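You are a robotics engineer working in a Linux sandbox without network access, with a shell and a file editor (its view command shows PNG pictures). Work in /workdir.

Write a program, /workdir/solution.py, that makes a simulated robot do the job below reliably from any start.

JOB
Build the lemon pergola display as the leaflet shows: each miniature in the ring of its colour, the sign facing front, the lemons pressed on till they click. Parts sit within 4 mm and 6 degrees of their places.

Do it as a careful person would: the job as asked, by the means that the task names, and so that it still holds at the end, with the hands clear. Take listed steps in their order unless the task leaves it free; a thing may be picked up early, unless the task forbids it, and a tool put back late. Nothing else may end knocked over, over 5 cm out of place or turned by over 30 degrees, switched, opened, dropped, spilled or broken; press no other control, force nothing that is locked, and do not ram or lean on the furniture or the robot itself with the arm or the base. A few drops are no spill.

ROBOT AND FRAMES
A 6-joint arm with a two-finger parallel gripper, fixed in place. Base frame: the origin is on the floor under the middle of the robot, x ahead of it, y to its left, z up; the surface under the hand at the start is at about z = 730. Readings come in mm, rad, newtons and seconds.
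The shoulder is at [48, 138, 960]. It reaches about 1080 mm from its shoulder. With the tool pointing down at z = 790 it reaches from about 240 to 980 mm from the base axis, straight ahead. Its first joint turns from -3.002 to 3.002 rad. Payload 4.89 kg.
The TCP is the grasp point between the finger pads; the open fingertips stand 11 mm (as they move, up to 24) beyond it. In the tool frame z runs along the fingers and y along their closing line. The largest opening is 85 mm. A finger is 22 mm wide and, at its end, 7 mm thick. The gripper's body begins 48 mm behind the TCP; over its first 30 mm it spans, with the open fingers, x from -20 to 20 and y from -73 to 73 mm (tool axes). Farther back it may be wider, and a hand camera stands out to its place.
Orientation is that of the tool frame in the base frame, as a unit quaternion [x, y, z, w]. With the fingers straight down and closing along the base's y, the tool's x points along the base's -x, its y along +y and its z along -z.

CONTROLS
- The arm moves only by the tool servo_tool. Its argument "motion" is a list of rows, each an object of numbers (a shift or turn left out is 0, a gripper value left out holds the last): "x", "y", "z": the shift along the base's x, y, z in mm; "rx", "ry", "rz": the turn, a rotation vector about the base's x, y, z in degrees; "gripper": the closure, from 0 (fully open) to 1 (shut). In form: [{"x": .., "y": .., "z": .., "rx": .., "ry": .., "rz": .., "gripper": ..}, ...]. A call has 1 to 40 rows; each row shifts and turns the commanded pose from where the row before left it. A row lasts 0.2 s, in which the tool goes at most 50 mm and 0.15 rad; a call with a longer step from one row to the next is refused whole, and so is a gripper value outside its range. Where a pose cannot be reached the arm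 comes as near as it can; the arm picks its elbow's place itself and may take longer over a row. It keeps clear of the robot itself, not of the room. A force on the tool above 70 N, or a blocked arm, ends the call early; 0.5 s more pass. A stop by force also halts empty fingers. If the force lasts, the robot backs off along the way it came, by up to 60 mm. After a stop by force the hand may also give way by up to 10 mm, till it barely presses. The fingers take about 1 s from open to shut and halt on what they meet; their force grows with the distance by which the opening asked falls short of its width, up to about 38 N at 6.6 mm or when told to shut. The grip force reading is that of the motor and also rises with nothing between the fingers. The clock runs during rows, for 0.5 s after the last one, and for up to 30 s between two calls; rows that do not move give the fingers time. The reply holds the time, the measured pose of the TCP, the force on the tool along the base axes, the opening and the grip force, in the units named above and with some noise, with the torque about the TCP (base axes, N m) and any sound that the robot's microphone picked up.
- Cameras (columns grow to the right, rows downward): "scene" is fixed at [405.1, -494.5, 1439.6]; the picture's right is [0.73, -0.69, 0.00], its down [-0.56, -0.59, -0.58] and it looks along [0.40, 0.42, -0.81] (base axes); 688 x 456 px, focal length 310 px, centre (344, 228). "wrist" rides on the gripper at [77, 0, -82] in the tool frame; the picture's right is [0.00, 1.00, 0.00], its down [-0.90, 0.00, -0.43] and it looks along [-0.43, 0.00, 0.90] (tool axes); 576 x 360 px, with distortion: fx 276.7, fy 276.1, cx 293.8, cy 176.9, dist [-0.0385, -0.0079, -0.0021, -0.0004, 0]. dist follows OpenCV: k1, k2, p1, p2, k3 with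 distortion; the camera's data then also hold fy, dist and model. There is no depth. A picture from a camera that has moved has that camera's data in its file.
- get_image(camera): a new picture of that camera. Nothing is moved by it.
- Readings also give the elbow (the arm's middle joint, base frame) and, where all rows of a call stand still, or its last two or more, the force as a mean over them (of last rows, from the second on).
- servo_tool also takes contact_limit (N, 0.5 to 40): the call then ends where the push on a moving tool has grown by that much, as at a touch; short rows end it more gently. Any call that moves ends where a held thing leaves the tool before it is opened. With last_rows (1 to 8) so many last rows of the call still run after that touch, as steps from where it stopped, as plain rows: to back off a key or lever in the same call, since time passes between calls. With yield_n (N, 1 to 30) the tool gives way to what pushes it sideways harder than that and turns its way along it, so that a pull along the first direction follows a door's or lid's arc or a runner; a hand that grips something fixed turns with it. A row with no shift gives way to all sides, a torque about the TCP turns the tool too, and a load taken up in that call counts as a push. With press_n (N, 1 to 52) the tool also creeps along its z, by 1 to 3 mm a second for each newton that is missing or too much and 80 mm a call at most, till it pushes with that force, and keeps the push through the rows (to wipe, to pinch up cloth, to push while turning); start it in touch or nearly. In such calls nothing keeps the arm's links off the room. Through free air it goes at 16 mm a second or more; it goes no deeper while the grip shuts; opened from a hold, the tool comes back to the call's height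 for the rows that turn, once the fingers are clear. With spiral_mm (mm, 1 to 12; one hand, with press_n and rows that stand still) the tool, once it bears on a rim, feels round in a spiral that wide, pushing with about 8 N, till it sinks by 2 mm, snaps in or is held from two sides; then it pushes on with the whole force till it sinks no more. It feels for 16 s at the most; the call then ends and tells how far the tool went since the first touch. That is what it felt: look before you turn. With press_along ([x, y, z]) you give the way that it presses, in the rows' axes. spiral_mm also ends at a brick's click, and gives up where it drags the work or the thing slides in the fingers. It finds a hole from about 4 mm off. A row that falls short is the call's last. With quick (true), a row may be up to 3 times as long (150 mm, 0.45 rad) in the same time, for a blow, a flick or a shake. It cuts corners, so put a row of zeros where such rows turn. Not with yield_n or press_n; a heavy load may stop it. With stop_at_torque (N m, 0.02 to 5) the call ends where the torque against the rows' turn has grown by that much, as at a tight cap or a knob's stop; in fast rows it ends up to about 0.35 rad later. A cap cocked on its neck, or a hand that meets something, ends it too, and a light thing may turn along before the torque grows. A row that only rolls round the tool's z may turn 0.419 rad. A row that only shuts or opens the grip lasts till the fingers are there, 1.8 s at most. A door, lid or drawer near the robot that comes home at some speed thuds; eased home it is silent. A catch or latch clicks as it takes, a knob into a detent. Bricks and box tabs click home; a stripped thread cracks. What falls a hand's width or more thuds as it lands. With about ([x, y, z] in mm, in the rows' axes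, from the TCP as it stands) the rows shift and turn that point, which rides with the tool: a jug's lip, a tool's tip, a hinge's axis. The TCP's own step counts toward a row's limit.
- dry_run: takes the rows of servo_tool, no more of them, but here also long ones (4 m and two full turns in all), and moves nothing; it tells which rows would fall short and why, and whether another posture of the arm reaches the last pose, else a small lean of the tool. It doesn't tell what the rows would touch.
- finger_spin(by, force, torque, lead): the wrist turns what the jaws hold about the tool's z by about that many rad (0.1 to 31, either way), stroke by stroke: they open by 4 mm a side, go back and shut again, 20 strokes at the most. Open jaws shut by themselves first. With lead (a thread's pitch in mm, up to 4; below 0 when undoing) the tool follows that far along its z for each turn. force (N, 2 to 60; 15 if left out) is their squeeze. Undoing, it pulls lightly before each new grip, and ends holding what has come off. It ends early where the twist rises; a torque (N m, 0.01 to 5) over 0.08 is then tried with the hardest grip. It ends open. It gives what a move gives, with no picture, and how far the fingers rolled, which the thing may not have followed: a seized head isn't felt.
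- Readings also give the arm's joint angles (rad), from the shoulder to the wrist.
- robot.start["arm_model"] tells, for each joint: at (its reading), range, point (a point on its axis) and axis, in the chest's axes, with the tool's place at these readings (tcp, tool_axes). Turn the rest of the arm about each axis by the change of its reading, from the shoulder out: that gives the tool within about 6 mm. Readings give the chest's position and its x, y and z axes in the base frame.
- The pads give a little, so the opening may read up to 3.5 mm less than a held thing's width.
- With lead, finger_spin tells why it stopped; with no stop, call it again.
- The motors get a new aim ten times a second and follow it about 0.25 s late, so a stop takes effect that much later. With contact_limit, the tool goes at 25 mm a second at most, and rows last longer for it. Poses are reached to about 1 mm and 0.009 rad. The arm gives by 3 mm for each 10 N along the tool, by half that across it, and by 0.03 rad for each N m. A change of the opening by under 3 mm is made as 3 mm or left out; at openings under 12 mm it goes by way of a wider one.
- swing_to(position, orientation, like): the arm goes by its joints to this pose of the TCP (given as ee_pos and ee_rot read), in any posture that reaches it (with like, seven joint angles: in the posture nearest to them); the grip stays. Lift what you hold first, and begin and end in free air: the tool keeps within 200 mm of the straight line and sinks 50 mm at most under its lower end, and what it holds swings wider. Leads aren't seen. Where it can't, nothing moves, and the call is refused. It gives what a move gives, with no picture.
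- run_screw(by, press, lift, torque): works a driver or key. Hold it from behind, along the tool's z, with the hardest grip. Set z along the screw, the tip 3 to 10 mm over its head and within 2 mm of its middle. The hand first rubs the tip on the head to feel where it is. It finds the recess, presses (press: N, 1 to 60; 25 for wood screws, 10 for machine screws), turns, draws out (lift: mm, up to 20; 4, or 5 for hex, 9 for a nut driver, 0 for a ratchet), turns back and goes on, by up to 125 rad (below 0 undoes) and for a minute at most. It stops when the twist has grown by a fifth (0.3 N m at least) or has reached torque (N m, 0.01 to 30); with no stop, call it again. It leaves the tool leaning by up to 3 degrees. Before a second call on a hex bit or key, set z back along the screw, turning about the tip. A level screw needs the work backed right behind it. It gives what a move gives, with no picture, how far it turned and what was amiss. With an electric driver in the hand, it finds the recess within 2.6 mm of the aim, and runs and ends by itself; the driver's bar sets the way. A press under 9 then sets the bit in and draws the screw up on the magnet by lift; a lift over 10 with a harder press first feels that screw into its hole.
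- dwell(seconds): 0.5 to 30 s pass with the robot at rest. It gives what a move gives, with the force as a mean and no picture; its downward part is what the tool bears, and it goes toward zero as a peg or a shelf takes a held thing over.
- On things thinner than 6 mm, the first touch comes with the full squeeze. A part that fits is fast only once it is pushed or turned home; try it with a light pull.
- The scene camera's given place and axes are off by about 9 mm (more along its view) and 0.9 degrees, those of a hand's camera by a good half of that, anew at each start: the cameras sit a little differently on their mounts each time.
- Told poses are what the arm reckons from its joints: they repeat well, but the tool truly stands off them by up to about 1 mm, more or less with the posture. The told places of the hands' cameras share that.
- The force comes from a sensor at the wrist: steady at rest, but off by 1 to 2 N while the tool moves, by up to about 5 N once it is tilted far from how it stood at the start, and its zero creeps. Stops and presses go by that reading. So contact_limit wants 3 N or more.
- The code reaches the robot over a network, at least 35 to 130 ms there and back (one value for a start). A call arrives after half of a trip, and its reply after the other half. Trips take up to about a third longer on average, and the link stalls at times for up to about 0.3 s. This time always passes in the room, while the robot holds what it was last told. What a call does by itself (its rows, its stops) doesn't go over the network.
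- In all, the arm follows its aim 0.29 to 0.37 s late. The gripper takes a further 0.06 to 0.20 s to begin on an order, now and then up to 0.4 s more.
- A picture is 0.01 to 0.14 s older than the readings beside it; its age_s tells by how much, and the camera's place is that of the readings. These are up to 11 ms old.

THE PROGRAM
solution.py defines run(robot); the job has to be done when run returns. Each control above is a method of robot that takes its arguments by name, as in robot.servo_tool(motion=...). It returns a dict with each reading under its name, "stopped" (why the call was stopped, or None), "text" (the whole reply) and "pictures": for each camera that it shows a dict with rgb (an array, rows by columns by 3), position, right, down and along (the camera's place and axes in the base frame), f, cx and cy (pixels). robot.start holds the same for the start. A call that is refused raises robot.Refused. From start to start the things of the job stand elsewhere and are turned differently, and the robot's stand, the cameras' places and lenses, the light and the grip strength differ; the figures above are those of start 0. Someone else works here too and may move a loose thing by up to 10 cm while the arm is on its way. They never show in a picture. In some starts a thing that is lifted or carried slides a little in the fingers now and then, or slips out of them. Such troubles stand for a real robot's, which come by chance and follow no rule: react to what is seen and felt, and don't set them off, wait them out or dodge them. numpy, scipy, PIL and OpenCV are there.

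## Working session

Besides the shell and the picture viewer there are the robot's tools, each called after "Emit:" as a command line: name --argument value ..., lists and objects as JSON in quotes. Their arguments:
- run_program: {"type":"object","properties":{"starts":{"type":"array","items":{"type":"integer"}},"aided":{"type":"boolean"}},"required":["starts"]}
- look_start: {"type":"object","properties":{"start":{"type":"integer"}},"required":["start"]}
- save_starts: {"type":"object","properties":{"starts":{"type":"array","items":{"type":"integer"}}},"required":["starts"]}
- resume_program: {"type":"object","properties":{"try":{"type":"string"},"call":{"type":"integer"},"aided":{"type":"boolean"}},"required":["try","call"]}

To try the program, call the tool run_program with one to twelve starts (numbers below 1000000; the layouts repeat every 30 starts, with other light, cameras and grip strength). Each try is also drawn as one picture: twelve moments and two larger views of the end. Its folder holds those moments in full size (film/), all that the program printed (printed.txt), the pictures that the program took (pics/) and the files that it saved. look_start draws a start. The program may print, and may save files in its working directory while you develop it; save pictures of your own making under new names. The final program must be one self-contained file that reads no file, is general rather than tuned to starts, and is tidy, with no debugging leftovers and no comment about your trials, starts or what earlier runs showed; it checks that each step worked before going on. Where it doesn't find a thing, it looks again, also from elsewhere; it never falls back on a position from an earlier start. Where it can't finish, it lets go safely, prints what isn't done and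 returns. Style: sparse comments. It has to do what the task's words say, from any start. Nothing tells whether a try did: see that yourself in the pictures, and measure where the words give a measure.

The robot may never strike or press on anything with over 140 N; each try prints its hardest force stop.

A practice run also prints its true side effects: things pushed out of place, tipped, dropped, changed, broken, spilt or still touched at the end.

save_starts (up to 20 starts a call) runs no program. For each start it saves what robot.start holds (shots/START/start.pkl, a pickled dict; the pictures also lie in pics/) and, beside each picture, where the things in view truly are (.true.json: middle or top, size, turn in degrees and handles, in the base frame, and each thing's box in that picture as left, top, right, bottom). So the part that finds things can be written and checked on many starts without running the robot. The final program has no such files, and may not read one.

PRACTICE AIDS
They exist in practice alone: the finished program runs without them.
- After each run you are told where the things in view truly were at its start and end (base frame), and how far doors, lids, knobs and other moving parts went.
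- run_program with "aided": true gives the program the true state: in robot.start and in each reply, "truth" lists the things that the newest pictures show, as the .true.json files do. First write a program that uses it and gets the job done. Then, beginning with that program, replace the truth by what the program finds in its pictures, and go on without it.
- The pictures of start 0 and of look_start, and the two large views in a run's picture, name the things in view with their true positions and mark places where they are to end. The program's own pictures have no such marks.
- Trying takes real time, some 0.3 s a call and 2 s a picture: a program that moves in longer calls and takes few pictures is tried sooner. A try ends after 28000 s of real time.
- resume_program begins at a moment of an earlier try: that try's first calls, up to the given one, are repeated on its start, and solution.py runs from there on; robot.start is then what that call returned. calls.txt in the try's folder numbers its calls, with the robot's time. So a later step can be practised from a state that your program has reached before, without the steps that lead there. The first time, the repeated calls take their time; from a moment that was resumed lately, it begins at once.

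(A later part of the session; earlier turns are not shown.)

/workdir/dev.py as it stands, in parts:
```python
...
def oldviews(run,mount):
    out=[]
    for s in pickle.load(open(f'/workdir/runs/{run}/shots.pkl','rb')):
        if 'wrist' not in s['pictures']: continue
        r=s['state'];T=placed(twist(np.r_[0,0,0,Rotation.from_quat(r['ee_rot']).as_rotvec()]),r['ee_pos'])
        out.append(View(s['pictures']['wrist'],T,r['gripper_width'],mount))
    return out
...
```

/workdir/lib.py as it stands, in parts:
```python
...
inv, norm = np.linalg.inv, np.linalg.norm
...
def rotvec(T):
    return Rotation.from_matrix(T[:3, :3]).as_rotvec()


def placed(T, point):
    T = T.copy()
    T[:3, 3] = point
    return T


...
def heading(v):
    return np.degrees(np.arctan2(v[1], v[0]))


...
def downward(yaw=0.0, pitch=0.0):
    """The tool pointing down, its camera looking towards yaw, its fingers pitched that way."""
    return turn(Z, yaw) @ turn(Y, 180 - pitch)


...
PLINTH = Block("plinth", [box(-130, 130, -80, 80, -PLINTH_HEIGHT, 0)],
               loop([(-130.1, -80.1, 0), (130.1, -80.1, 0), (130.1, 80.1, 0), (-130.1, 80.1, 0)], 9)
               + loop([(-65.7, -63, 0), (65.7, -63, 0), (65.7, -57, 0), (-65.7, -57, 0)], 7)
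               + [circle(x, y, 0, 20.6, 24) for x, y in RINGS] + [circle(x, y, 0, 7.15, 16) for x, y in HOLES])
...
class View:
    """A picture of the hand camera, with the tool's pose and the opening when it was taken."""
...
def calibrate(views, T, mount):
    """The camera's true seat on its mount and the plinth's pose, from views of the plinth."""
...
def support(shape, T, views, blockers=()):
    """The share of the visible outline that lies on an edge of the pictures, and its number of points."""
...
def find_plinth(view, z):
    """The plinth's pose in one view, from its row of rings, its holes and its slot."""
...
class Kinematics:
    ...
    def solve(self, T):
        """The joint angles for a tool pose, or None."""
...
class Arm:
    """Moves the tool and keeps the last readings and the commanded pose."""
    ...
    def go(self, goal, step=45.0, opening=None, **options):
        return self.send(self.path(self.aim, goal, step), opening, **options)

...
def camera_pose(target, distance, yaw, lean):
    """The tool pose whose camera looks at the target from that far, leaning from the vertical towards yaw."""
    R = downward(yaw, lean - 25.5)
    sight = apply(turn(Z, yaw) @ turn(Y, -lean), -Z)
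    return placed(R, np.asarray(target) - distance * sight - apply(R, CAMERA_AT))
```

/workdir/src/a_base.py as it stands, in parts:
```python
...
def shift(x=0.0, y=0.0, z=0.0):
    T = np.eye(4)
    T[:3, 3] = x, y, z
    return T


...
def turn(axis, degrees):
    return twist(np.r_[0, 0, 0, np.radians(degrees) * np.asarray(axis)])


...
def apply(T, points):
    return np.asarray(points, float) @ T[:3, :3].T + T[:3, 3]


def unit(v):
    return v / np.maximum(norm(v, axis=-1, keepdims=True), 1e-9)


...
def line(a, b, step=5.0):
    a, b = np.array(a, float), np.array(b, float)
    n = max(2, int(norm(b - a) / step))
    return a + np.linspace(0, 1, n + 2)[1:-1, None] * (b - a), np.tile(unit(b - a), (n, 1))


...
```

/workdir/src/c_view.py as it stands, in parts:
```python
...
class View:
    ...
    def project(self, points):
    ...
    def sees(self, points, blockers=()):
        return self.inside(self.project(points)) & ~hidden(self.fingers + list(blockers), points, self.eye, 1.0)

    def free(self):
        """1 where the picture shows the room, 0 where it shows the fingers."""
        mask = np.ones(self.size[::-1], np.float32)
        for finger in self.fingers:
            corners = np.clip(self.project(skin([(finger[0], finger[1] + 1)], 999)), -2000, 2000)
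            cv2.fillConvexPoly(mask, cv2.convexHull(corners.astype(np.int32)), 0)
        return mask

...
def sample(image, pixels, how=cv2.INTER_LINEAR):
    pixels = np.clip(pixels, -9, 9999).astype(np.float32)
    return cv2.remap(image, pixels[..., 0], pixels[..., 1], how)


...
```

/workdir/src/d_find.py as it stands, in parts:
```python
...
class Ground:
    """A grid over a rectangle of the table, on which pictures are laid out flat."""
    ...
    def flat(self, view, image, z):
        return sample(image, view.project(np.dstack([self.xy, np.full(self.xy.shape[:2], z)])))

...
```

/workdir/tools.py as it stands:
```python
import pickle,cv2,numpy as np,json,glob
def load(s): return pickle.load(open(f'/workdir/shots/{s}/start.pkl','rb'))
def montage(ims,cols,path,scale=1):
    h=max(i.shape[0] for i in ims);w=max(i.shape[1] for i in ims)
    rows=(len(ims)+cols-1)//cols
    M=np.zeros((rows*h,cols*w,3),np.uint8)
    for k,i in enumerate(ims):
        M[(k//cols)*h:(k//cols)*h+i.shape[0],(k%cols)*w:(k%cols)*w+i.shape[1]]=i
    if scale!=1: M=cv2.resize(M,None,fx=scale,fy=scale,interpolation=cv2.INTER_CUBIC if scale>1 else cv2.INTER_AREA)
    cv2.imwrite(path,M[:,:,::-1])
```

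View /workdir/tmp/a.png

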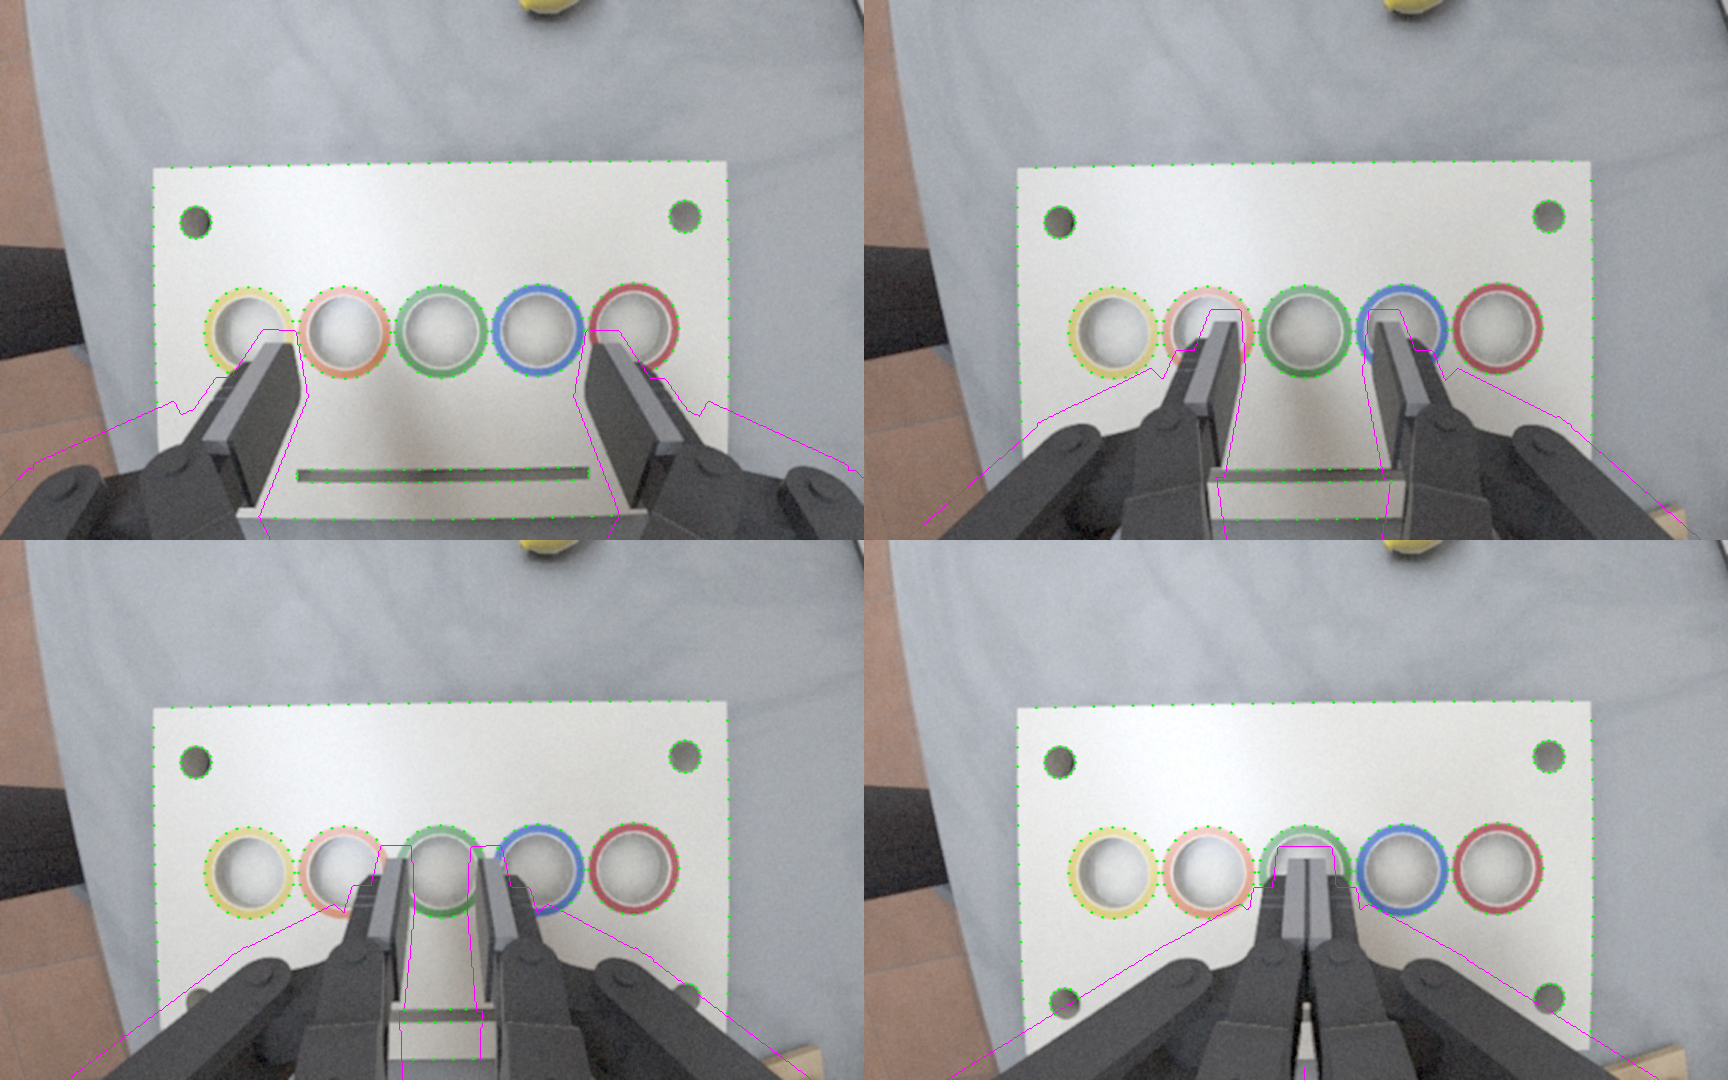

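```bash
cd /workdir; cat > ex.py <<'E'
def run(robot):
    import pickle
    arm=Arm(robot);shots=[]
    def look(T,tag):
        if arm.kin.solve(T) is None: print('no ik',tag);return
        if not arm.go(T): print('stopped',tag,arm.reply['stopped'])
        r=robot.get_image(camera='wrist');r['state']=arm.reply;r['tag']=tag;shots.append(r)
        return View(r['pictures']['wrist'],arm.pose,arm.opening,arm.mount)
    v=look(camera_pose((690,-60,730),450,0,20),'over')
    P,s=find_plinth(v,758);c=P[:3,3]
    vs=[look(camera_pose(c,d,y,l),'cal') for d,y,l in((230,0,8),(260,0,45),(220,-75,20),(220,75,20))]
    vs=[x for x in vs if x]
    arm.mount,P=calibrate(vs,P,np.eye(4));c=P[:3,3]*[1,1,0]+[0,0,730]
    print(s,arm.mount[:3,3].round(2),np.degrees(rotvec(arm.mount)).round(2),P[:3,3].round(2),heading(P[:,0]),[round(support(PLINTH,P,[x])[0],2) for x in vs])
    arm.go(placed(downward(),(c[0]-60,c[1],1000)))
    for dx,dy,d,yaw,lean in[(-10,-240,330,0,15),(-10,-380,330,0,15),(140,-380,350,0,28),(140,-240,350,0,28),(40,-340,330,-70,28),(220,0,400,0,35),(140,240,400,0,30),(140,420,400,0,30),(-30,420,350,0,15),(-30,240,350,0,15)]:
        look(camera_pose(c+[dx,dy,0],d,yaw,lean),'survey')
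    pickle.dump(shots,open('shots.pkl','wb'));pickle.dump((arm.mount,P),open('cal.pkl','wb'))
E
python3 -c "import dev"; cat lib.py ex.py > solution.py
```

```text
(no output)
```

Emit:
run_program --starts '[0,1,2,3,4,5,6,7,8,9]' --aided true

```text
start 0: the program ran to its end; ended at 38 s after 31 calls; force stops 0; side effects: none; picture: runs/006_start0/film.png
truly, at the start (base frame, mm): tiled pergola plinth middle [635.0, -128.0, 744.0], turned -13.0 degrees; chestnut post middle [758.0, 317.0, 831.0], turned -95.0 degrees; chestnut post middle [752.0, 250.0, 831.0], turned -95.0 degrees; chestnut post middle [746.0, 182.0, 831.0], turned -95.0 degrees; chestnut post middle [740.0, 114.0, 831.0], turned -95.0 degrees; notched beam middle [788.0, -411.0, 754.0], turned -90.0 degrees; notched beam middle [740.0, -411.0, 754.0], turned -90.0 degrees; pergola rafter middle [598.0, -296.0, 754.0], turned -90.0 degrees; pergola rafter middle [598.0, -346.0, 754.0], turned -90.0 degrees; pergola rafter middle [627.0, -404.0, 754.0], turned -91.0 degrees; pergola rafter middle [838.0, -352.0, 738.0], turned 166.0 degrees; lemon display miniature middle [650.0, 167.0, 789.0], turned -82.0 degrees; melon display miniature middle [664.0, 337.0, 789.0], turned -115.0 degrees; pistachio display miniature middle [645.0, 110.0, 789.0], turned -71.0 degrees; aniseed display miniature middle [654.0, 224.0, 789.0], turned -93.0 degrees; berry display miniature middle [659.0, 281.0, 789.0], turned -104.0 degrees
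truly, at the end (base frame, mm): tiled pergola plinth middle [635.0, -128.0, 744.0], turned -13.0 degrees; chestnut post middle [758.0, 317.0, 831.0], turned -95.0 degrees; chestnut post middle [752.0, 250.0, 831.0], turned -95.0 degrees; chestnut post middle [746.0, 182.0, 831.0], turned -95.0 degrees; chestnut post middle [740.0, 114.0, 831.0], turned -95.0 degrees; notched beam middle [788.0, -411.0, 754.0], turned -90.0 degrees; notched beam middle [740.0, -411.0, 754.0], turned -90.0 degrees; pergola rafter middle [598.0, -296.0, 754.0], turned -90.0 degrees; pergola rafter middle [598.0, -346.0, 754.0], turned -90.0 degrees; pergola rafter middle [627.0, -404.0, 754.0], turned -91.0 degrees; pergola rafter middle [838.0, -352.0, 738.0], turned 166.0 degrees; lemon display miniature middle [650.0, 167.0, 789.0], turned -82.0 degrees; melon display miniature middle [664.0, 337.0, 789.0], turned -115.0 degrees; pistachio display miniature middle [645.0, 110.0, 789.0], turned -71.0 degrees; aniseed display miniature middle [654.0, 224.0, 789.0], turned -93.0 degrees; berry display miniature middle [659.0, 281.0, 789.0], turned -104.0 degrees
0.9374600404271924 [ 1.74  0.76 -5.46] [ 0.39 -0.49  0.39] [ 634.88 -127.68  758.39] -12.944576238571225 [np.float64(0.93), np.float64(0.92), np.float64(0.95), np.float64(0.92)]

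start 1: the program ran to its end; ended at 36 s after 31 calls; force stops 0; side effects: none; picture: runs/006_start1/film.png
truly, at the start (base frame, mm): tiled pergola plinth middle [631.0, -94.0, 744.0], turned 44.0 degrees; chestnut post middle [748.0, 321.0, 831.0], turned -90.0 degrees; chestnut post middle [748.0, 253.0, 831.0], turned -90.0 degrees; chestnut post middle [748.0, 185.0, 831.0], turned -90.0 degrees; chestnut post middle [748.0, 117.0, 831.0], turned -90.0 degrees; notched beam middle [873.0, -457.0, 738.0], turned 71.0 degrees; notched beam middle [756.0, -475.0, 754.0], turned 104.0 degrees; pergola rafter middle [589.0, -313.0, 754.0], turned -89.0 degrees; pergola rafter middle [590.0, -363.0, 754.0], turned -89.0 degrees; pergola rafter middle [591.0, -413.0, 754.0], turned -89.0 degrees; pergola rafter middle [592.0, -463.0, 754.0], turned -89.0 degrees; lemon display miniature middle [653.0, 162.0, 789.0], turned -77.0 degrees; melon display miniature middle [653.0, 333.0, 789.0], turned -110.0 degrees; pistachio display miniature middle [653.0, 105.0, 789.0], turned -66.0 degrees; aniseed display miniature middle [653.0, 219.0, 789.0], turned -88.0 degrees; berry display miniature middle [653.0, 276.0, 789.0], turned -99.0 degrees
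truly, at the end (base frame, mm): tiled pergola plinth middle [631.0, -94.0, 744.0], turned 44.0 degrees; chestnut post middle [748.0, 321.0, 831.0], turned -90.0 degrees; chestnut post middle [748.0, 253.0, 831.0], turned -90.0 degrees; chestnut post middle [748.0, 185.0, 831.0], turned -90.0 degrees; chestnut post middle [748.0, 117.0, 831.0], turned -90.0 degrees; notched beam middle [873.0, -457.0, 738.0], turned 71.0 degrees; notched beam middle [756.0, -475.0, 754.0], turned 104.0 degrees; pergola rafter middle [589.0, -313.0, 754.0], turned -89.0 degrees; pergola rafter middle [590.0, -363.0, 754.0], turned -89.0 degrees; pergola rafter middle [591.0, -413.0, 754.0], turned -89.0 degrees; pergola rafter middle [592.0, -463.0, 754.0], turned -89.0 degrees; lemon display miniature middle [653.0, 162.0, 789.0], turned -77.0 degrees; melon display miniature middle [653.0, 333.0, 789.0], turned -110.0 degrees; pistachio display miniature middle [653.0, 105.0, 789.0], turned -66.0 degrees; aniseed display miniature middle [653.0, 219.0, 789.0], turned -88.0 degrees; berry display miniature middle [653.0, 276.0, 789.0], turned -99.0 degrees
0.8871762966284957 [-1.84  2.63  1.62] [ 0.4  -0.23 -0.1 ] [630.73 -94.18 757.65] 44.40330087485291 [np.float64(0.92), np.float64(0.9), np.float64(0.92), np.float64(0.91)]

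start 2: the program ran to its end; ended at 36 s after 31 calls; force stops 0; side effects: none; picture: runs/006_start2/film.png
truly, at the start (base frame, mm): tiled pergola plinth middle [692.0, -116.0, 744.0], turned -89.0 degrees; chestnut post middle [820.0, 324.0, 831.0], turned -90.0 degrees; chestnut post middle [820.0, 256.0, 831.0], turned -90.0 degrees; chestnut post middle [820.0, 188.0, 831.0], turned -90.0 degrees; chestnut post middle [820.0, 120.0, 831.0], turned -90.0 degrees; notched beam middle [901.0, -457.0, 744.0], turned -117.0 degrees; notched beam middle [803.0, -415.0, 754.0], turned -90.0 degrees; pergola rafter middle [662.0, -299.0, 754.0], turned -90.0 degrees; pergola rafter middle [662.0, -349.0, 754.0], turned -90.0 degrees; pergola rafter middle [662.0, -399.0, 754.0], turned -90.0 degrees; pergola rafter middle [661.0, -449.0, 754.0], turned -90.0 degrees; lemon display miniature middle [725.0, 165.0, 789.0], turned -77.0 degrees; melon display miniature middle [725.0, 336.0, 789.0], turned -110.0 degrees; pistachio display miniature middle [725.0, 108.0, 789.0], turned -66.0 degrees; aniseed display miniature middle [738.0, 222.0, 789.0], turned -157.0 degrees; berry display miniature middle [725.0, 279.0, 789.0], turned -99.0 degrees
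truly, at the end (base frame, mm): tiled pergola plinth middle [692.0, -116.0, 744.0], turned -89.0 degrees; chestnut post middle [820.0, 324.0, 831.0], turned -90.0 degrees; chestnut post middle [820.0, 256.0, 831.0], turned -90.0 degrees; chestnut post middle [820.0, 188.0, 831.0], turned -90.0 degrees; chestnut post middle [820.0, 120.0, 831.0], turned -90.0 degrees; notched beam middle [901.0, -457.0, 744.0], turned -117.0 degrees; notched beam middle [803.0, -415.0, 754.0], turned -90.0 degrees; pergola rafter middle [662.0, -299.0, 754.0], turned -90.0 degrees; pergola rafter middle [662.0, -349.0, 754.0], turned -90.0 degrees; pergola rafter middle [662.0, -399.0, 754.0], turned -90.0 degrees; pergola rafter middle [661.0, -449.0, 754.0], turned -90.0 degrees; lemon display miniature middle [725.0, 165.0, 789.0], turned -77.0 degrees; melon display miniature middle [725.0, 336.0, 789.0], turned -110.0 degrees; pistachio display miniature middle [725.0, 108.0, 789.0], turned -66.0 degrees; aniseed display miniature middle [738.0, 222.0, 789.0], turned -157.0 degrees; berry display miniature middle [725.0, 279.0, 789.0], turned -99.0 degrees
0.9367092625827282 [ 0.84 -1.27 -7.62] [ 0.27  0.36 -0.08] [ 692.21 -116.36  758.19] -88.59777953495164 [np.float64(0.95), np.float64(0.92), np.float64(0.94), np.float64(0.94)]

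start 3: the program ran to its end; ended at 36 s after 27 calls; force stops 0; side effects: none; picture: runs/006_start3/film.png
truly, at the start (base frame, mm): tiled pergola plinth middle [769.0, -160.0, 744.0], turned -2.0 degrees; chestnut post middle [848.0, 271.0, 831.0], turned -90.0 degrees; chestnut post middle [848.0, 203.0, 831.0], turned -90.0 degrees; chestnut post middle [848.0, 135.0, 831.0], turned -90.0 degrees; chestnut post middle [848.0, 67.0, 831.0], turned -90.0 degrees; notched beam middle [908.0, -482.0, 754.0], turned -93.0 degrees; notched beam middle [860.0, -479.0, 754.0], turned -93.0 degrees; pergola rafter middle [723.0, -306.0, 735.0], turned -93.0 degrees; pergola rafter middle [722.0, -407.0, 754.0], turned -93.0 degrees; pergola rafter middle [726.0, -473.0, 754.0], turned -94.0 degrees; pergola rafter middle [716.0, -506.0, 754.0], turned -93.0 degrees; lemon display miniature middle [753.0, 112.0, 789.0], turned -77.0 degrees; melon display miniature middle [753.0, 283.0, 789.0], turned -110.0 degrees; pistachio display miniature middle [753.0, 55.0, 789.0], turned -66.0 degrees; aniseed display miniature middle [753.0, 169.0, 789.0], turned -88.0 degrees; berry display miniature middle [753.0, 226.0, 789.0], turned -99.0 degrees
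truly, at the end (base frame, mm): tiled pergola plinth middle [769.0, -160.0, 744.0], turned -2.0 degrees; chestnut post middle [848.0, 271.0, 831.0], turned -90.0 degrees; chestnut post middle [848.0, 203.0, 831.0], turned -90.0 degrees; chestnut post middle [848.0, 135.0, 831.0], turned -90.0 degrees; chestnut post middle [848.0, 67.0, 831.0], turned -90.0 degrees; notched beam middle [908.0, -482.0, 754.0], turned -93.0 degrees; notched beam middle [860.0, -479.0, 754.0], turned -93.0 degrees; pergola rafter middle [723.0, -306.0, 735.0], turned -93.0 degrees; pergola rafter middle [722.0, -407.0, 754.0], turned -93.0 degrees; pergola rafter middle [726.0, -473.0, 754.0], turned -94.0 degrees; pergola rafter middle [716.0, -506.0, 754.0], turned -93.0 degrees; lemon display miniature middle [753.0, 112.0, 789.0], turned -77.0 degrees; melon display miniature middle [753.0, 283.0, 789.0], turned -110.0 degrees; pistachio display miniature middle [753.0, 55.0, 789.0], turned -66.0 degrees; aniseed display miniature middle [753.0, 169.0, 789.0], turned -88.0 degrees; berry display miniature middle [753.0, 226.0, 789.0], turned -99.0 degrees
0.8942524991138266 [-5.45 -1.99  4.75] [-0.05  0.53  0.38] [ 768.96 -159.82  757.95] -2.1816814218979004 [np.float64(0.94), np.float64(0.94), np.float64(0.95), np.float64(0.94)]
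no ik survey
no ik survey

start 4: the program ran to its end; ended at 37 s after 31 calls; force stops 0; side effects: none; picture: runs/006_start4/film.png
truly, at the start (base frame, mm): tiled pergola plinth middle [695.0, -100.0, 744.0], turned 87.0 degrees; chestnut post middle [819.0, 318.0, 831.0], turned -89.0 degrees; chestnut post middle [820.0, 250.0, 831.0], turned -89.0 degrees; chestnut post middle [821.0, 182.0, 831.0], turned -89.0 degrees; chestnut post middle [823.0, 114.0, 831.0], turned -89.0 degrees; notched beam middle [886.0, -362.0, 741.0], turned 82.0 degrees; notched beam middle [790.0, -411.0, 754.0], turned -90.0 degrees; pergola rafter middle [648.0, -296.0, 754.0], turned -90.0 degrees; pergola rafter middle [648.0, -346.0, 754.0], turned -90.0 degrees; pergola rafter middle [667.0, -389.0, 754.0], turned 96.0 degrees; pergola rafter middle [648.0, -446.0, 754.0], turned -90.0 degrees; lemon display miniature middle [727.0, 157.0, 789.0], turned -76.0 degrees; melon display miniature middle [744.0, 339.0, 789.0], turned -141.0 degrees; pistachio display miniature middle [728.0, 100.0, 789.0], turned -65.0 degrees; aniseed display miniature middle [726.0, 214.0, 789.0], turned -87.0 degrees; berry display miniature middle [725.0, 271.0, 789.0], turned -98.0 degrees
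truly, at the end (base frame, mm): tiled pergola plinth middle [695.0, -100.0, 744.0], turned 87.0 degrees; chestnut post middle [819.0, 318.0, 831.0], turned -89.0 degrees; chestnut post middle [820.0, 250.0, 831.0], turned -89.0 degrees; chestnut post middle [821.0, 182.0, 831.0], turned -89.0 degrees; chestnut post middle [823.0, 114.0, 831.0], turned -89.0 degrees; notched beam middle [886.0, -362.0, 741.0], turned 82.0 degrees; notched beam middle [790.0, -411.0, 754.0], turned -90.0 degrees; pergola rafter middle [648.0, -296.0, 754.0], turned -90.0 degrees; pergola rafter middle [648.0, -346.0, 754.0], turned -90.0 degrees; pergola rafter middle [667.0, -389.0, 754.0], turned 96.0 degrees; pergola rafter middle [648.0, -446.0, 754.0], turned -90.0 degrees; lemon display miniature middle [727.0, 157.0, 789.0], turned -76.0 degrees; melon display miniature middle [744.0, 339.0, 789.0], turned -141.0 degrees; pistachio display miniature middle [728.0, 100.0, 789.0], turned -65.0 degrees; aniseed display miniature middle [726.0, 214.0, 789.0], turned -87.0 degrees; berry display miniature middle [725.0, 271.0, 789.0], turned -98.0 degrees
0.9213137798841079 [ 1.51 -0.82  8.12] [ 0.27  0.13 -0.58] [ 694.8  -100.78  758.25] 87.2333268787786 [np.float64(0.94), np.float64(0.91), np.float64(0.92), np.float64(0.93)]

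start 5: the program ran to its end; ended at 40 s after 31 calls; force stops 0; side effects: none; picture: runs/006_start5/film.png
truly, at the start (base frame, mm): tiled pergola plinth middle [622.0, 49.0, 744.0], turned -109.0 degrees; chestnut post middle [763.0, 470.0, 831.0], turned -91.0 degrees; chestnut post middle [762.0, 402.0, 831.0], turned -91.0 degrees; chestnut post middle [761.0, 334.0, 831.0], turned -91.0 degrees; chestnut post middle [760.0, 266.0, 831.0], turned -91.0 degrees; notched beam middle [838.0, -307.0, 744.0], turned 57.0 degrees; notched beam middle [739.0, -271.0, 754.0], turned -92.0 degrees; pergola rafter middle [601.0, -150.0, 754.0], turned -92.0 degrees; pergola rafter middle [599.0, -200.0, 754.0], turned -92.0 degrees; pergola rafter middle [583.0, -292.0, 754.0], turned 99.0 degrees; pergola rafter middle [713.0, -248.0, 746.0], turned -3.0 degrees; lemon display miniature middle [666.0, 313.0, 789.0], turned -78.0 degrees; melon display miniature middle [668.0, 484.0, 789.0], turned -111.0 degrees; pistachio display miniature middle [665.0, 256.0, 789.0], turned -67.0 degrees; aniseed display miniature middle [666.0, 370.0, 789.0], turned -89.0 degrees; berry display miniature middle [667.0, 427.0, 789.0], turned -100.0 degrees
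truly, at the end (base frame, mm): tiled pergola plinth middle [622.0, 49.0, 744.0], turned -109.0 degrees; chestnut post middle [763.0, 470.0, 831.0], turned -91.0 degrees; chestnut post middle [762.0, 402.0, 831.0], turned -91.0 degrees; chestnut post middle [761.0, 334.0, 831.0], turned -91.0 degrees; chestnut post middle [760.0, 266.0, 831.0], turned -91.0 degrees; notched beam middle [838.0, -307.0, 744.0], turned 57.0 degrees; notched beam middle [739.0, -271.0, 754.0], turned -92.0 degrees; pergola rafter middle [601.0, -150.0, 754.0], turned -92.0 degrees; pergola rafter middle [599.0, -200.0, 754.0], turned -92.0 degrees; pergola rafter middle [583.0, -292.0, 754.0], turned 99.0 degrees; pergola rafter middle [713.0, -248.0, 746.0], turned -3.0 degrees; lemon display miniature middle [666.0, 313.0, 789.0], turned -78.0 degrees; melon display miniature middle [668.0, 484.0, 789.0], turned -111.0 degrees; pistachio display miniature middle [665.0, 256.0, 789.0], turned -67.0 degrees; aniseed display miniature middle [666.0, 370.0, 789.0], turned -89.0 degrees; berry display miniature middle [667.0, 427.0, 789.0], turned -100.0 degrees
0.9242076942063354 [-7.37  0.06 -2.29] [ 0.37  0.15 -0.34] [622.15  49.43 757.87] -108.62109270115556 [np.float64(0.93), np.float64(0.91), np.float64(0.92), np.float64(0.95)]

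start 6: the program ran to its end; ended at 37 s after 31 calls; force stops 0; side effects: none; picture: runs/006_start6/film.png
truly, at the start (base frame, mm): tiled pergola plinth middle [640.0, -38.0, 744.0], turned 83.0 degrees; chestnut post middle [801.0, 368.0, 831.0], turned -90.0 degrees; chestnut post middle [801.0, 300.0, 831.0], turned -90.0 degrees; chestnut post middle [801.0, 232.0, 831.0], turned -90.0 degrees; chestnut post middle [801.0, 164.0, 831.0], turned -90.0 degrees; notched beam middle [866.0, -425.0, 747.0], turned -74.0 degrees; notched beam middle [791.0, -364.0, 754.0], turned -91.0 degrees; pergola rafter middle [590.0, -272.0, 751.0], turned 69.0 degrees; pergola rafter middle [642.0, -553.0, 738.0], turned 90.0 degrees; pergola rafter middle [663.0, -369.0, 754.0], turned 105.0 degrees; pergola rafter middle [590.0, -434.0, 746.0], turned -91.0 degrees; lemon display miniature middle [706.0, 208.0, 789.0], turned -77.0 degrees; melon display miniature middle [706.0, 379.0, 789.0], turned -110.0 degrees; pistachio display miniature middle [706.0, 151.0, 789.0], turned -66.0 degrees; aniseed display miniature middle [706.0, 265.0, 789.0], turned -88.0 degrees; berry display miniature middle [706.0, 322.0, 789.0], turned -99.0 degrees
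truly, at the end (base frame, mm): tiled pergola plinth middle [640.0, -38.0, 744.0], turned 83.0 degrees; chestnut post middle [801.0, 368.0, 831.0], turned -90.0 degrees; chestnut post middle [801.0, 300.0, 831.0], turned -90.0 degrees; chestnut post middle [801.0, 232.0, 831.0], turned -90.0 degrees; chestnut post middle [801.0, 164.0, 831.0], turned -90.0 degrees; notched beam middle [866.0, -425.0, 747.0], turned -74.0 degrees; notched beam middle [791.0, -364.0, 754.0], turned -91.0 degrees; pergola rafter middle [590.0, -272.0, 751.0], turned 69.0 degrees; pergola rafter middle [642.0, -553.0, 738.0], turned 90.0 degrees; pergola rafter middle [663.0, -369.0, 754.0], turned 105.0 degrees; pergola rafter middle [590.0, -434.0, 746.0], turned -91.0 degrees; lemon display miniature middle [706.0, 208.0, 789.0], turned -77.0 degrees; melon display miniature middle [706.0, 379.0, 789.0], turned -110.0 degrees; pistachio display miniature middle [706.0, 151.0, 789.0], turned -66.0 degrees; aniseed display miniature middle [706.0, 265.0, 789.0], turned -88.0 degrees; berry display miniature middle [706.0, 322.0, 789.0], turned -99.0 degrees
0.9127387514101767 [-0.33 -0.59  2.17] [-0.03 -0.2  -0.05] [640.3  -38.2  757.99] 83.22861487054571 [np.float64(0.94), np.float64(0.91), np.float64(0.93), np.float64(0.93)]

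start 7: the program ran to its end; ended at 32 s after 25 calls; force stops 0; side effects: none; picture: runs/006_start7/film.png
truly, at the start (base frame, mm): tiled pergola plinth middle [830.0, -143.0, 744.0], turned -89.0 degrees; chestnut post middle [898.0, 271.0, 831.0], turned -90.0 degrees; chestnut post middle [898.0, 203.0, 831.0], turned -90.0 degrees; chestnut post middle [898.0, 135.0, 831.0], turned -90.0 degrees; chestnut post middle [898.0, 67.0, 831.0], turned -90.0 degrees; notched beam middle [997.0, -494.0, 738.0], turned -88.0 degrees; notched beam middle [880.0, -483.0, 754.0], turned -92.0 degrees; pergola rafter middle [780.0, -348.0, 754.0], turned 69.0 degrees; pergola rafter middle [741.0, -413.0, 754.0], turned -92.0 degrees; pergola rafter middle [702.0, -459.0, 754.0], turned 72.0 degrees; pergola rafter middle [737.0, -513.0, 754.0], turned -92.0 degrees; lemon display miniature middle [803.0, 112.0, 789.0], turned -77.0 degrees; melon display miniature middle [794.0, 274.0, 789.0], turned 4.0 degrees; pistachio display miniature middle [803.0, 55.0, 789.0], turned -66.0 degrees; aniseed display miniature middle [803.0, 169.0, 789.0], turned -88.0 degrees; berry display miniature middle [803.0, 226.0, 789.0], turned -99.0 degrees
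truly, at the end (base frame, mm): tiled pergola plinth middle [830.0, -143.0, 744.0], turned -89.0 degrees; chestnut post middle [898.0, 271.0, 831.0], turned -90.0 degrees; chestnut post middle [898.0, 203.0, 831.0], turned -90.0 degrees; chestnut post middle [898.0, 135.0, 831.0], turned -90.0 degrees; chestnut post middle [898.0, 67.0, 831.0], turned -90.0 degrees; notched beam middle [997.0, -494.0, 738.0], turned -88.0 degrees; notched beam middle [880.0, -483.0, 754.0], turned -92.0 degrees; pergola rafter middle [780.0, -348.0, 754.0], turned 69.0 degrees; pergola rafter middle [741.0, -413.0, 754.0], turned -92.0 degrees; pergola rafter middle [702.0, -459.0, 754.0], turned 72.0 degrees; pergola rafter middle [737.0, -513.0, 754.0], turned -92.0 degrees; lemon display miniature middle [803.0, 112.0, 789.0], turned -77.0 degrees; melon display miniature middle [794.0, 274.0, 789.0], turned 4.0 degrees; pistachio display miniature middle [803.0, 55.0, 789.0], turned -66.0 degrees; aniseed display miniature middle [803.0, 169.0, 789.0], turned -88.0 degrees; berry display miniature middle [803.0, 226.0, 789.0], turned -99.0 degrees
0.9465793197145322 [ 5.39 -1.26  5.1 ] [ 0.43 -0.37 -0.39] [ 829.88 -143.16  757.24] -89.14287170647957 [np.float64(0.94), np.float64(0.95), np.float64(0.95), np.float64(0.94)]
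no ik survey
no ik survey
no ik survey

start 8: the program ran to its end; ended at 35 s after 31 calls; force stops 0; side effects: none; picture: runs/006_start8/film.png
truly, at the start (base frame, mm): tiled pergola plinth middle [573.0, 1.0, 744.0], turned 135.0 degrees; chestnut post middle [689.0, 427.0, 831.0], turned -93.0 degrees; chestnut post middle [686.0, 359.0, 831.0], turned -93.0 degrees; chestnut post middle [683.0, 291.0, 831.0], turned -93.0 degrees; chestnut post middle [680.0, 223.0, 831.0], turned -93.0 degrees; notched beam middle [761.0, -331.0, 754.0], turned -90.0 degrees; notched beam middle [713.0, -331.0, 754.0], turned -90.0 degrees; pergola rafter middle [571.0, -216.0, 754.0], turned -90.0 degrees; pergola rafter middle [571.0, -266.0, 754.0], turned -90.0 degrees; pergola rafter middle [569.0, -401.0, 743.0], turned -89.0 degrees; pergola rafter middle [572.0, -366.0, 754.0], turned -90.0 degrees; lemon display miniature middle [587.0, 273.0, 789.0], turned -80.0 degrees; melon display miniature middle [595.0, 443.0, 789.0], turned -113.0 degrees; pistachio display miniature middle [585.0, 216.0, 789.0], turned -69.0 degrees; aniseed display miniature middle [590.0, 330.0, 789.0], turned -91.0 degrees; berry display miniature middle [592.0, 387.0, 789.0], turned -102.0 degrees
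truly, at the end (base frame, mm): tiled pergola plinth middle [573.0, 1.0, 744.0], turned 135.0 degrees; chestnut post middle [689.0, 427.0, 831.0], turned -93.0 degrees; chestnut post middle [686.0, 359.0, 831.0], turned -93.0 degrees; chestnut post middle [683.0, 291.0, 831.0], turned -93.0 degrees; chestnut post middle [680.0, 223.0, 831.0], turned -93.0 degrees; notched beam middle [761.0, -331.0, 754.0], turned -90.0 degrees; notched beam middle [713.0, -331.0, 754.0], turned -90.0 degrees; pergola rafter middle [571.0, -216.0, 754.0], turned -90.0 degrees; pergola rafter middle [571.0, -266.0, 754.0], turned -90.0 degrees; pergola rafter middle [569.0, -401.0, 743.0], turned -89.0 degrees; pergola rafter middle [572.0, -366.0, 754.0], turned -90.0 degrees; lemon display miniature middle [587.0, 273.0, 789.0], turned -80.0 degrees; melon display miniature middle [595.0, 443.0, 789.0], turned -113.0 degrees; pistachio display miniature middle [585.0, 216.0, 789.0], turned -69.0 degrees; aniseed display miniature middle [590.0, 330.0, 789.0], turned -91.0 degrees; berry display miniature middle [592.0, 387.0, 789.0], turned -102.0 degrees
0.9555834461841602 [ 0.8   0.86 -5.03] [-0.25 -0.49 -0.17] [573.55   1.72 758.07] 134.9702212327653 [np.float64(0.95), np.float64(0.95), np.float64(0.95), np.float64(0.95)]

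start 9: the program ran to its end; ended at 39 s after 31 calls; force stops 0; side effects: none; picture: runs/006_start9/film.png
truly, at the start (base frame, mm): tiled pergola plinth middle [683.0, -33.0, 744.0], turned -13.0 degrees; chestnut post middle [809.0, 371.0, 831.0], turned -89.0 degrees; chestnut post middle [810.0, 303.0, 831.0], turned -89.0 degrees; chestnut post middle [811.0, 235.0, 831.0], turned -89.0 degrees; chestnut post middle [812.0, 167.0, 831.0], turned -89.0 degrees; notched beam middle [898.0, -309.0, 738.0], turned 89.0 degrees; notched beam middle [795.0, -379.0, 754.0], turned -93.0 degrees; pergola rafter middle [658.0, -257.0, 754.0], turned -93.0 degrees; pergola rafter middle [623.0, -301.0, 754.0], turned -96.0 degrees; pergola rafter middle [653.0, -357.0, 754.0], turned -93.0 degrees; pergola rafter middle [651.0, -407.0, 754.0], turned -93.0 degrees; lemon display miniature middle [716.0, 210.0, 789.0], turned -76.0 degrees; melon display miniature middle [713.0, 381.0, 789.0], turned -109.0 degrees; pistachio display miniature middle [717.0, 153.0, 789.0], turned -65.0 degrees; aniseed display miniature middle [715.0, 267.0, 789.0], turned -87.0 degrees; berry display miniature middle [714.0, 324.0, 789.0], turned -98.0 degrees
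truly, at the end (base frame, mm): tiled pergola plinth middle [683.0, -33.0, 744.0], turned -13.0 degrees; chestnut post middle [809.0, 371.0, 831.0], turned -89.0 degrees; chestnut post middle [810.0, 303.0, 831.0], turned -89.0 degrees; chestnut post middle [811.0, 235.0, 831.0], turned -89.0 degrees; chestnut post middle [812.0, 167.0, 831.0], turned -89.0 degrees; notched beam middle [898.0, -309.0, 738.0], turned 89.0 degrees; notched beam middle [795.0, -379.0, 754.0], turned -93.0 degrees; pergola rafter middle [658.0, -257.0, 754.0], turned -93.0 degrees; pergola rafter middle [623.0, -301.0, 754.0], turned -96.0 degrees; pergola rafter middle [653.0, -357.0, 754.0], turned -93.0 degrees; pergola rafter middle [651.0, -407.0, 754.0], turned -93.0 degrees; lemon display miniature middle [716.0, 210.0, 789.0], turned -76.0 degrees; melon display miniature middle [713.0, 381.0, 789.0], turned -109.0 degrees; pistachio display miniature middle [717.0, 153.0, 789.0], turned -65.0 degrees; aniseed display miniature middle [715.0, 267.0, 789.0], turned -87.0 degrees; berry display miniature middle [714.0, 324.0, 789.0], turned -98.0 degrees
0.9439344156301707 [-3.26  0.59  3.  ] [0.08 0.35 0.07] [682.46 -33.04 757.69] -13.213163901247293 [np.float64(0.92), np.float64(0.93), np.float64(0.94), np.float64(0.92)]
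```

```bash
cd /workdir; cat >> dev.py <<'E'
def survey(s,run='006'):
    S=pickle.load(open(f'/workdir/runs/{run}_start{s}/shots.pkl','rb'))
    M,P=pickle.load(open(f'/workdir/runs/{run}_start{s}/cal.pkl','rb'))
    vs=oldviews(f'{run}_start{s}',M)
    truth={}
    for x in S:
        for t in x.get('truth',[]): truth[(t['name'],tuple(t['centre']))]=t
    return vs,P,list(truth.values())
E
cat > t2.py <<'E'
from dev import *
ims=[]
for s in range(10):
    vs,P,tr=survey(s)
    M,P2=calibrate([v for v in vs if support(PLINTH,P,[v])[1]>100],P,np.linalg.inv(vs[0].told)@vs[0].pose)
    print(s,M[:3,3],np.degrees(rotvec(M)),P2[:3,3],round(heading(P2[:,0]),2),round(heading(P[:,0]),2),[t['name'] for t in tr if 'finial' in t['name'] or 'sign' in t['name']])
    g=Ground(P[:2,3]-[300,720],P[:2,3]+[560,720],2.4);acc=0;W=0
    for v in vs:
        d=np.dstack([g.xy,np.full(g.xy.shape[:2],730.)])-v.eye
        w=g.flat(v,v.free(),730)*(-unit(d)[...,2])**40+1e-30
        acc=acc+g.flat(v,v.rgb.astype(np.float32),730)*w[...,None].astype(float);W=W+w.astype(float)
    im=np.ascontiguousarray((acc/W[...,None]).astype(np.uint8)[::-1,::-1]);cv2.putText(im,str(s),(5,20),0,.7,(255,255,0),2)
    ims.append(im)
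montage(ims,3,'tmp/a.png')
E
python3 t2.py
```

```text
0 [ 1.21  0.64 -5.1 ] [ 0.39 -0.37 -0.02] [ 634.91 -127.7   758.21] -12.53 -12.94 []
1 [-1.81  2.82  1.62] [ 0.44 -0.24  0.01] [630.73 -94.2  757.71] 44.28 44.4 []
2 [ 0.84 -1.43 -7.23] [0.26 0.35 0.17] [ 692.23 -116.29  757.97] -88.84 -88.6 []
3 [-5.21 -1.77  4.87] [0.01 0.47 0.56] [ 768.93 -159.8   757.92] -2.36 -2.18 []
4 [ 1.56 -0.94  8.25] [ 0.26  0.12 -0.59] [ 694.79 -100.78  758.13] 87.23 87.23 []
5 [-6.96  0.15 -2.27] [ 0.4   0.05 -0.1 ] [622.11  49.43 757.91] -108.89 -108.62 ['pergola sign']
6 [-0.24 -0.61  2.23] [-0.03 -0.22  0.06] [640.29 -38.21 757.99] 83.12 83.23 []
7 [ 4.97 -1.23  5.12] [ 0.43 -0.27 -0.44] [ 829.88 -143.11  757.29] -89.06 -89.14 []
8 [ 0.94  0.8  -4.91] [-0.26 -0.53 -0.13] [573.55   1.73 757.99] 134.93 134.97 []
9 [-2.65  0.61  3.14] [0.1  0.2  0.26] [682.49 -33.06 757.68] -13.44 -13.21 []
```

View /workdir/tmp/a.png

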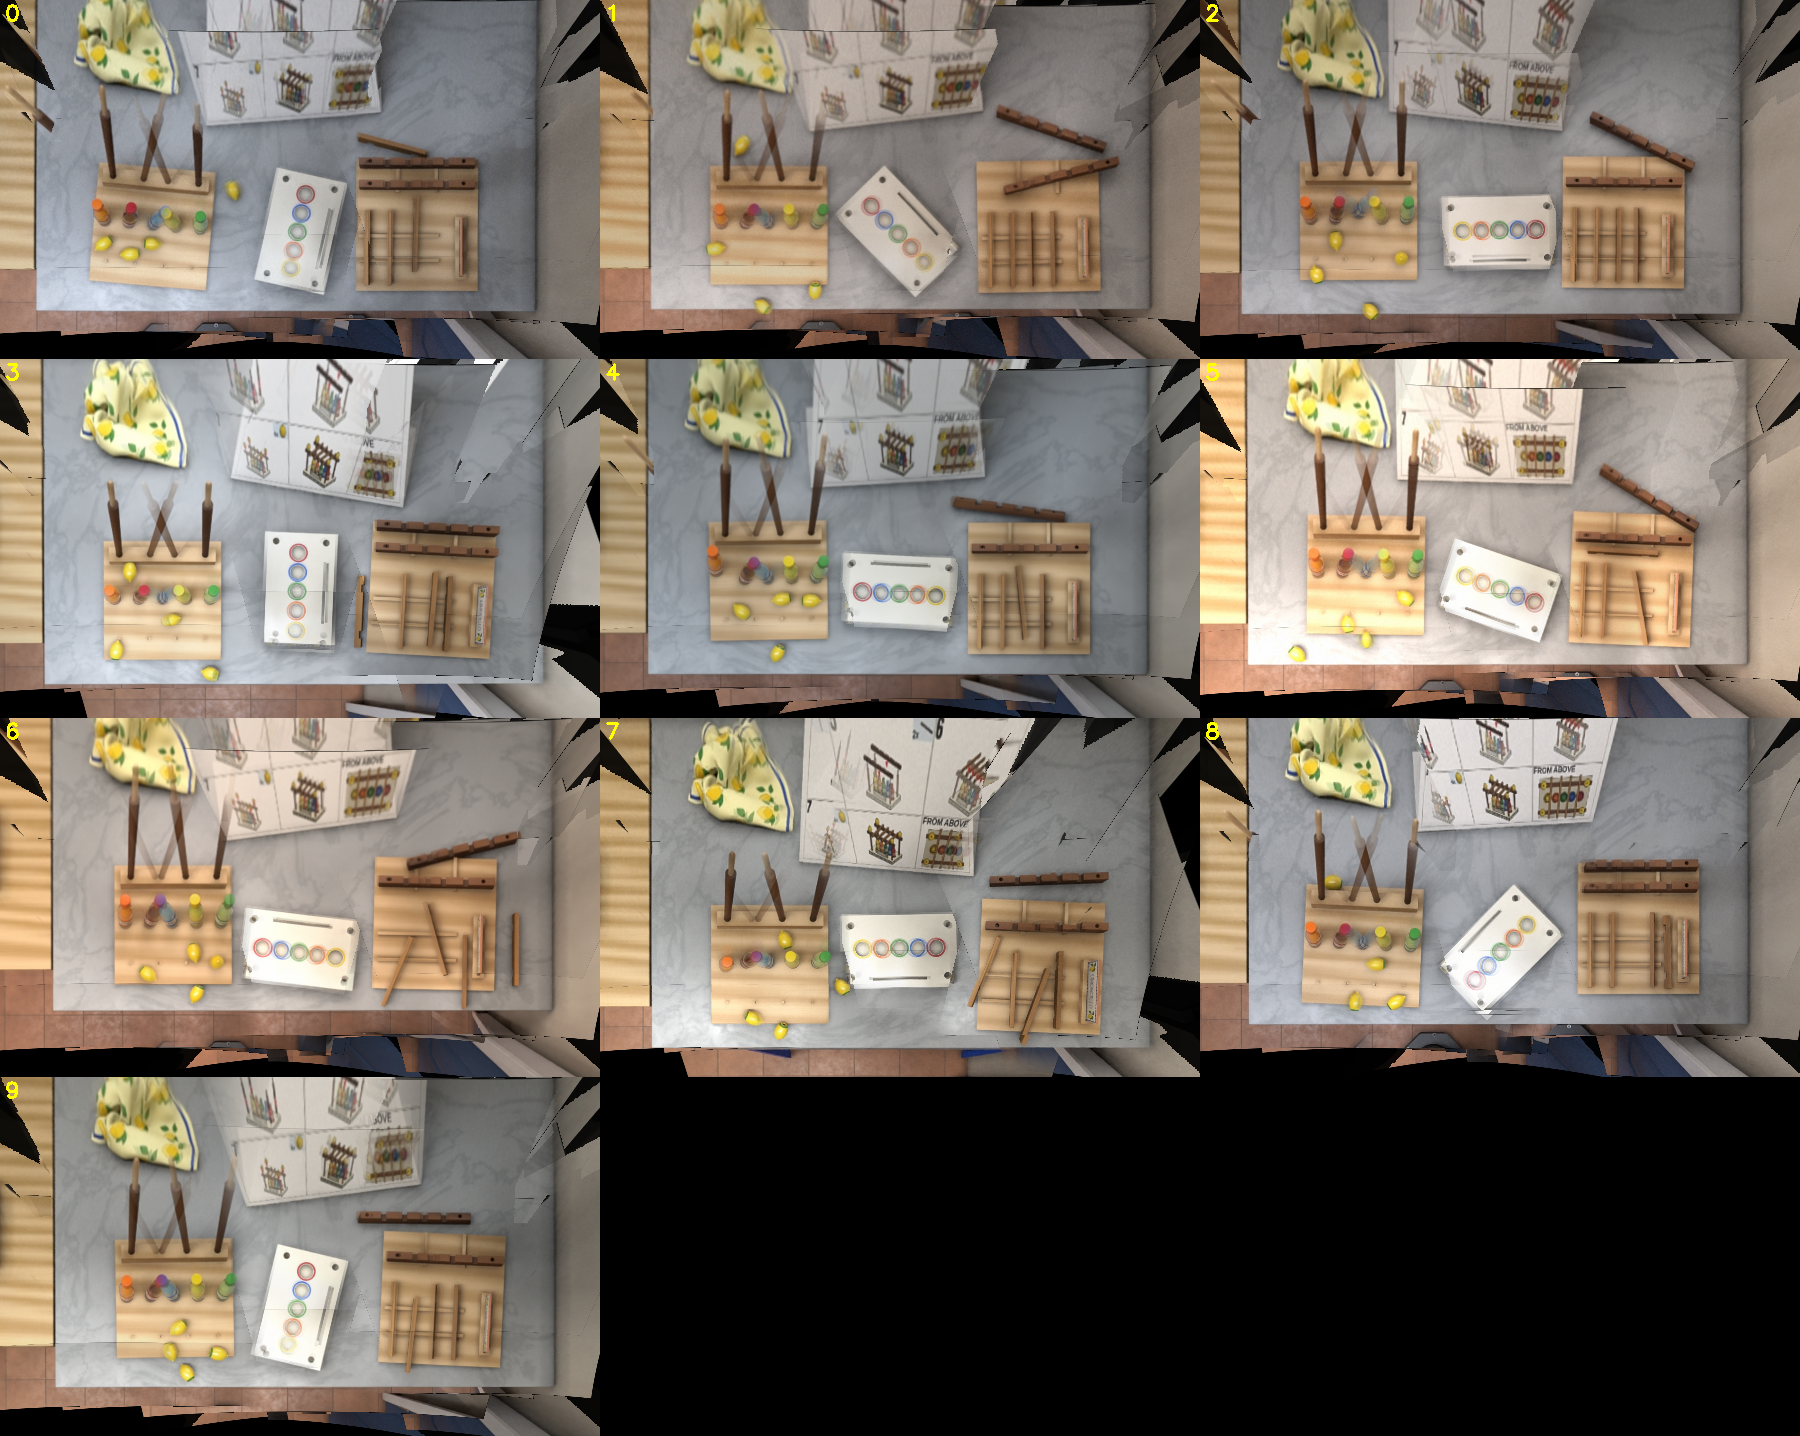

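```bash
cd /workdir; cat >> dev.py <<'E'
def rect(v,T,w,h,res,step=10,gamma=.8):
    x,y=np.meshgrid(np.arange(-w,w,res),np.arange(h,-h,-res))
    im=sample(v.rgb,v.project(apply(T,np.stack([x,y,0*x],-1))),cv2.INTER_CUBIC);im=(255*(im/255.)**gamma).astype(np.uint8);o=im.copy()
    for x in np.arange(-(w//step)*step,w,step): cv2.line(o,(int(round((x+w)/res)),0),(int(round((x+w)/res)),im.shape[0]),(255,0,255) if x%(5*step)==0 else (0,255,255),1)
    for y in np.arange(-(h//step)*step,h,step): cv2.line(o,(0,int(round((h-y)/res))),(im.shape[1],int(round((h-y)/res))),(255,0,255) if y%(5*step)==0 else (0,255,255),1)
    return cv2.addWeighted(im,.7,o,.3,0)
E
cat > t3.py <<'E'
from dev import *
M=np.load('tmp/M0.npy');a=oldviews('005_start0',M);b=oldviews('003_start0',M)
R=turn(Z,-90)
montage([rect(a[6],shift(640,-411,738)@R,170,170,.55),rect(a[6],shift(640,-411,746)@R,170,170,.55),rect(a[5],shift(640,225,738)@turn(Z,-95),170,170,.55),rect(a[5],shift(640,225,757)@turn(Z,-95),170,170,.55)],3,'tmp/a.png')
def hsv(c): return cv2.cvtColor(np.float32(c).reshape(1,1,3),cv2.COLOR_RGB2HSV)[0,0]
for s in range(10):
    vs,P,tr=survey(s)
    w=np.median(sample(vs[1].rgb,vs[1].project(apply(P,np.array([[[x,y,0] for x in range(-80,81,10) for y in (-35,45,60)]]))))[0],0)
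    out=f'{s} W{w.astype(int)}'
    for name,dz in(('berry',51),('melon',51),('lemon d',51),('pist',51),('anis',51),('post',0),('beam',8),('rafter',8)):
        t=[t for t in tr if name in t['name'] and t['tilt']==0][0];p=np.array(t['centre'])+[0,0,dz]
        cs=[sample(v.rgb,v.project(p[None,None]))[0,0] for v in vs[5:] if v.sees(p[None])[0]]
        h=hsv(np.median(cs,0)/w);out+=f' {name[:3]} {h[0]:.0f}/{h[1]:.2f}/{h[2]:.2f}'
    print(out)
E
python3 t3.py
```

```text
Traceback (most recent call last):
  File "/workdir/t3.py", line 2, in <module>
    M=np.load('tmp/M0.npy');a=oldviews('005_start0',M);b=oldviews('003_start0',M)
                                                         ~~~~~~~~^^^^^^^^^^^^^^^^
  File "/workdir/dev.py", line 11, in oldviews
    r=s['state'];T=placed(twist(np.r_[0,0,0,Rotation.from_quat(r['ee_rot']).as_rotvec()]),r['ee_pos'])
      ~^^^^^^^^^
KeyError: 'state'
```

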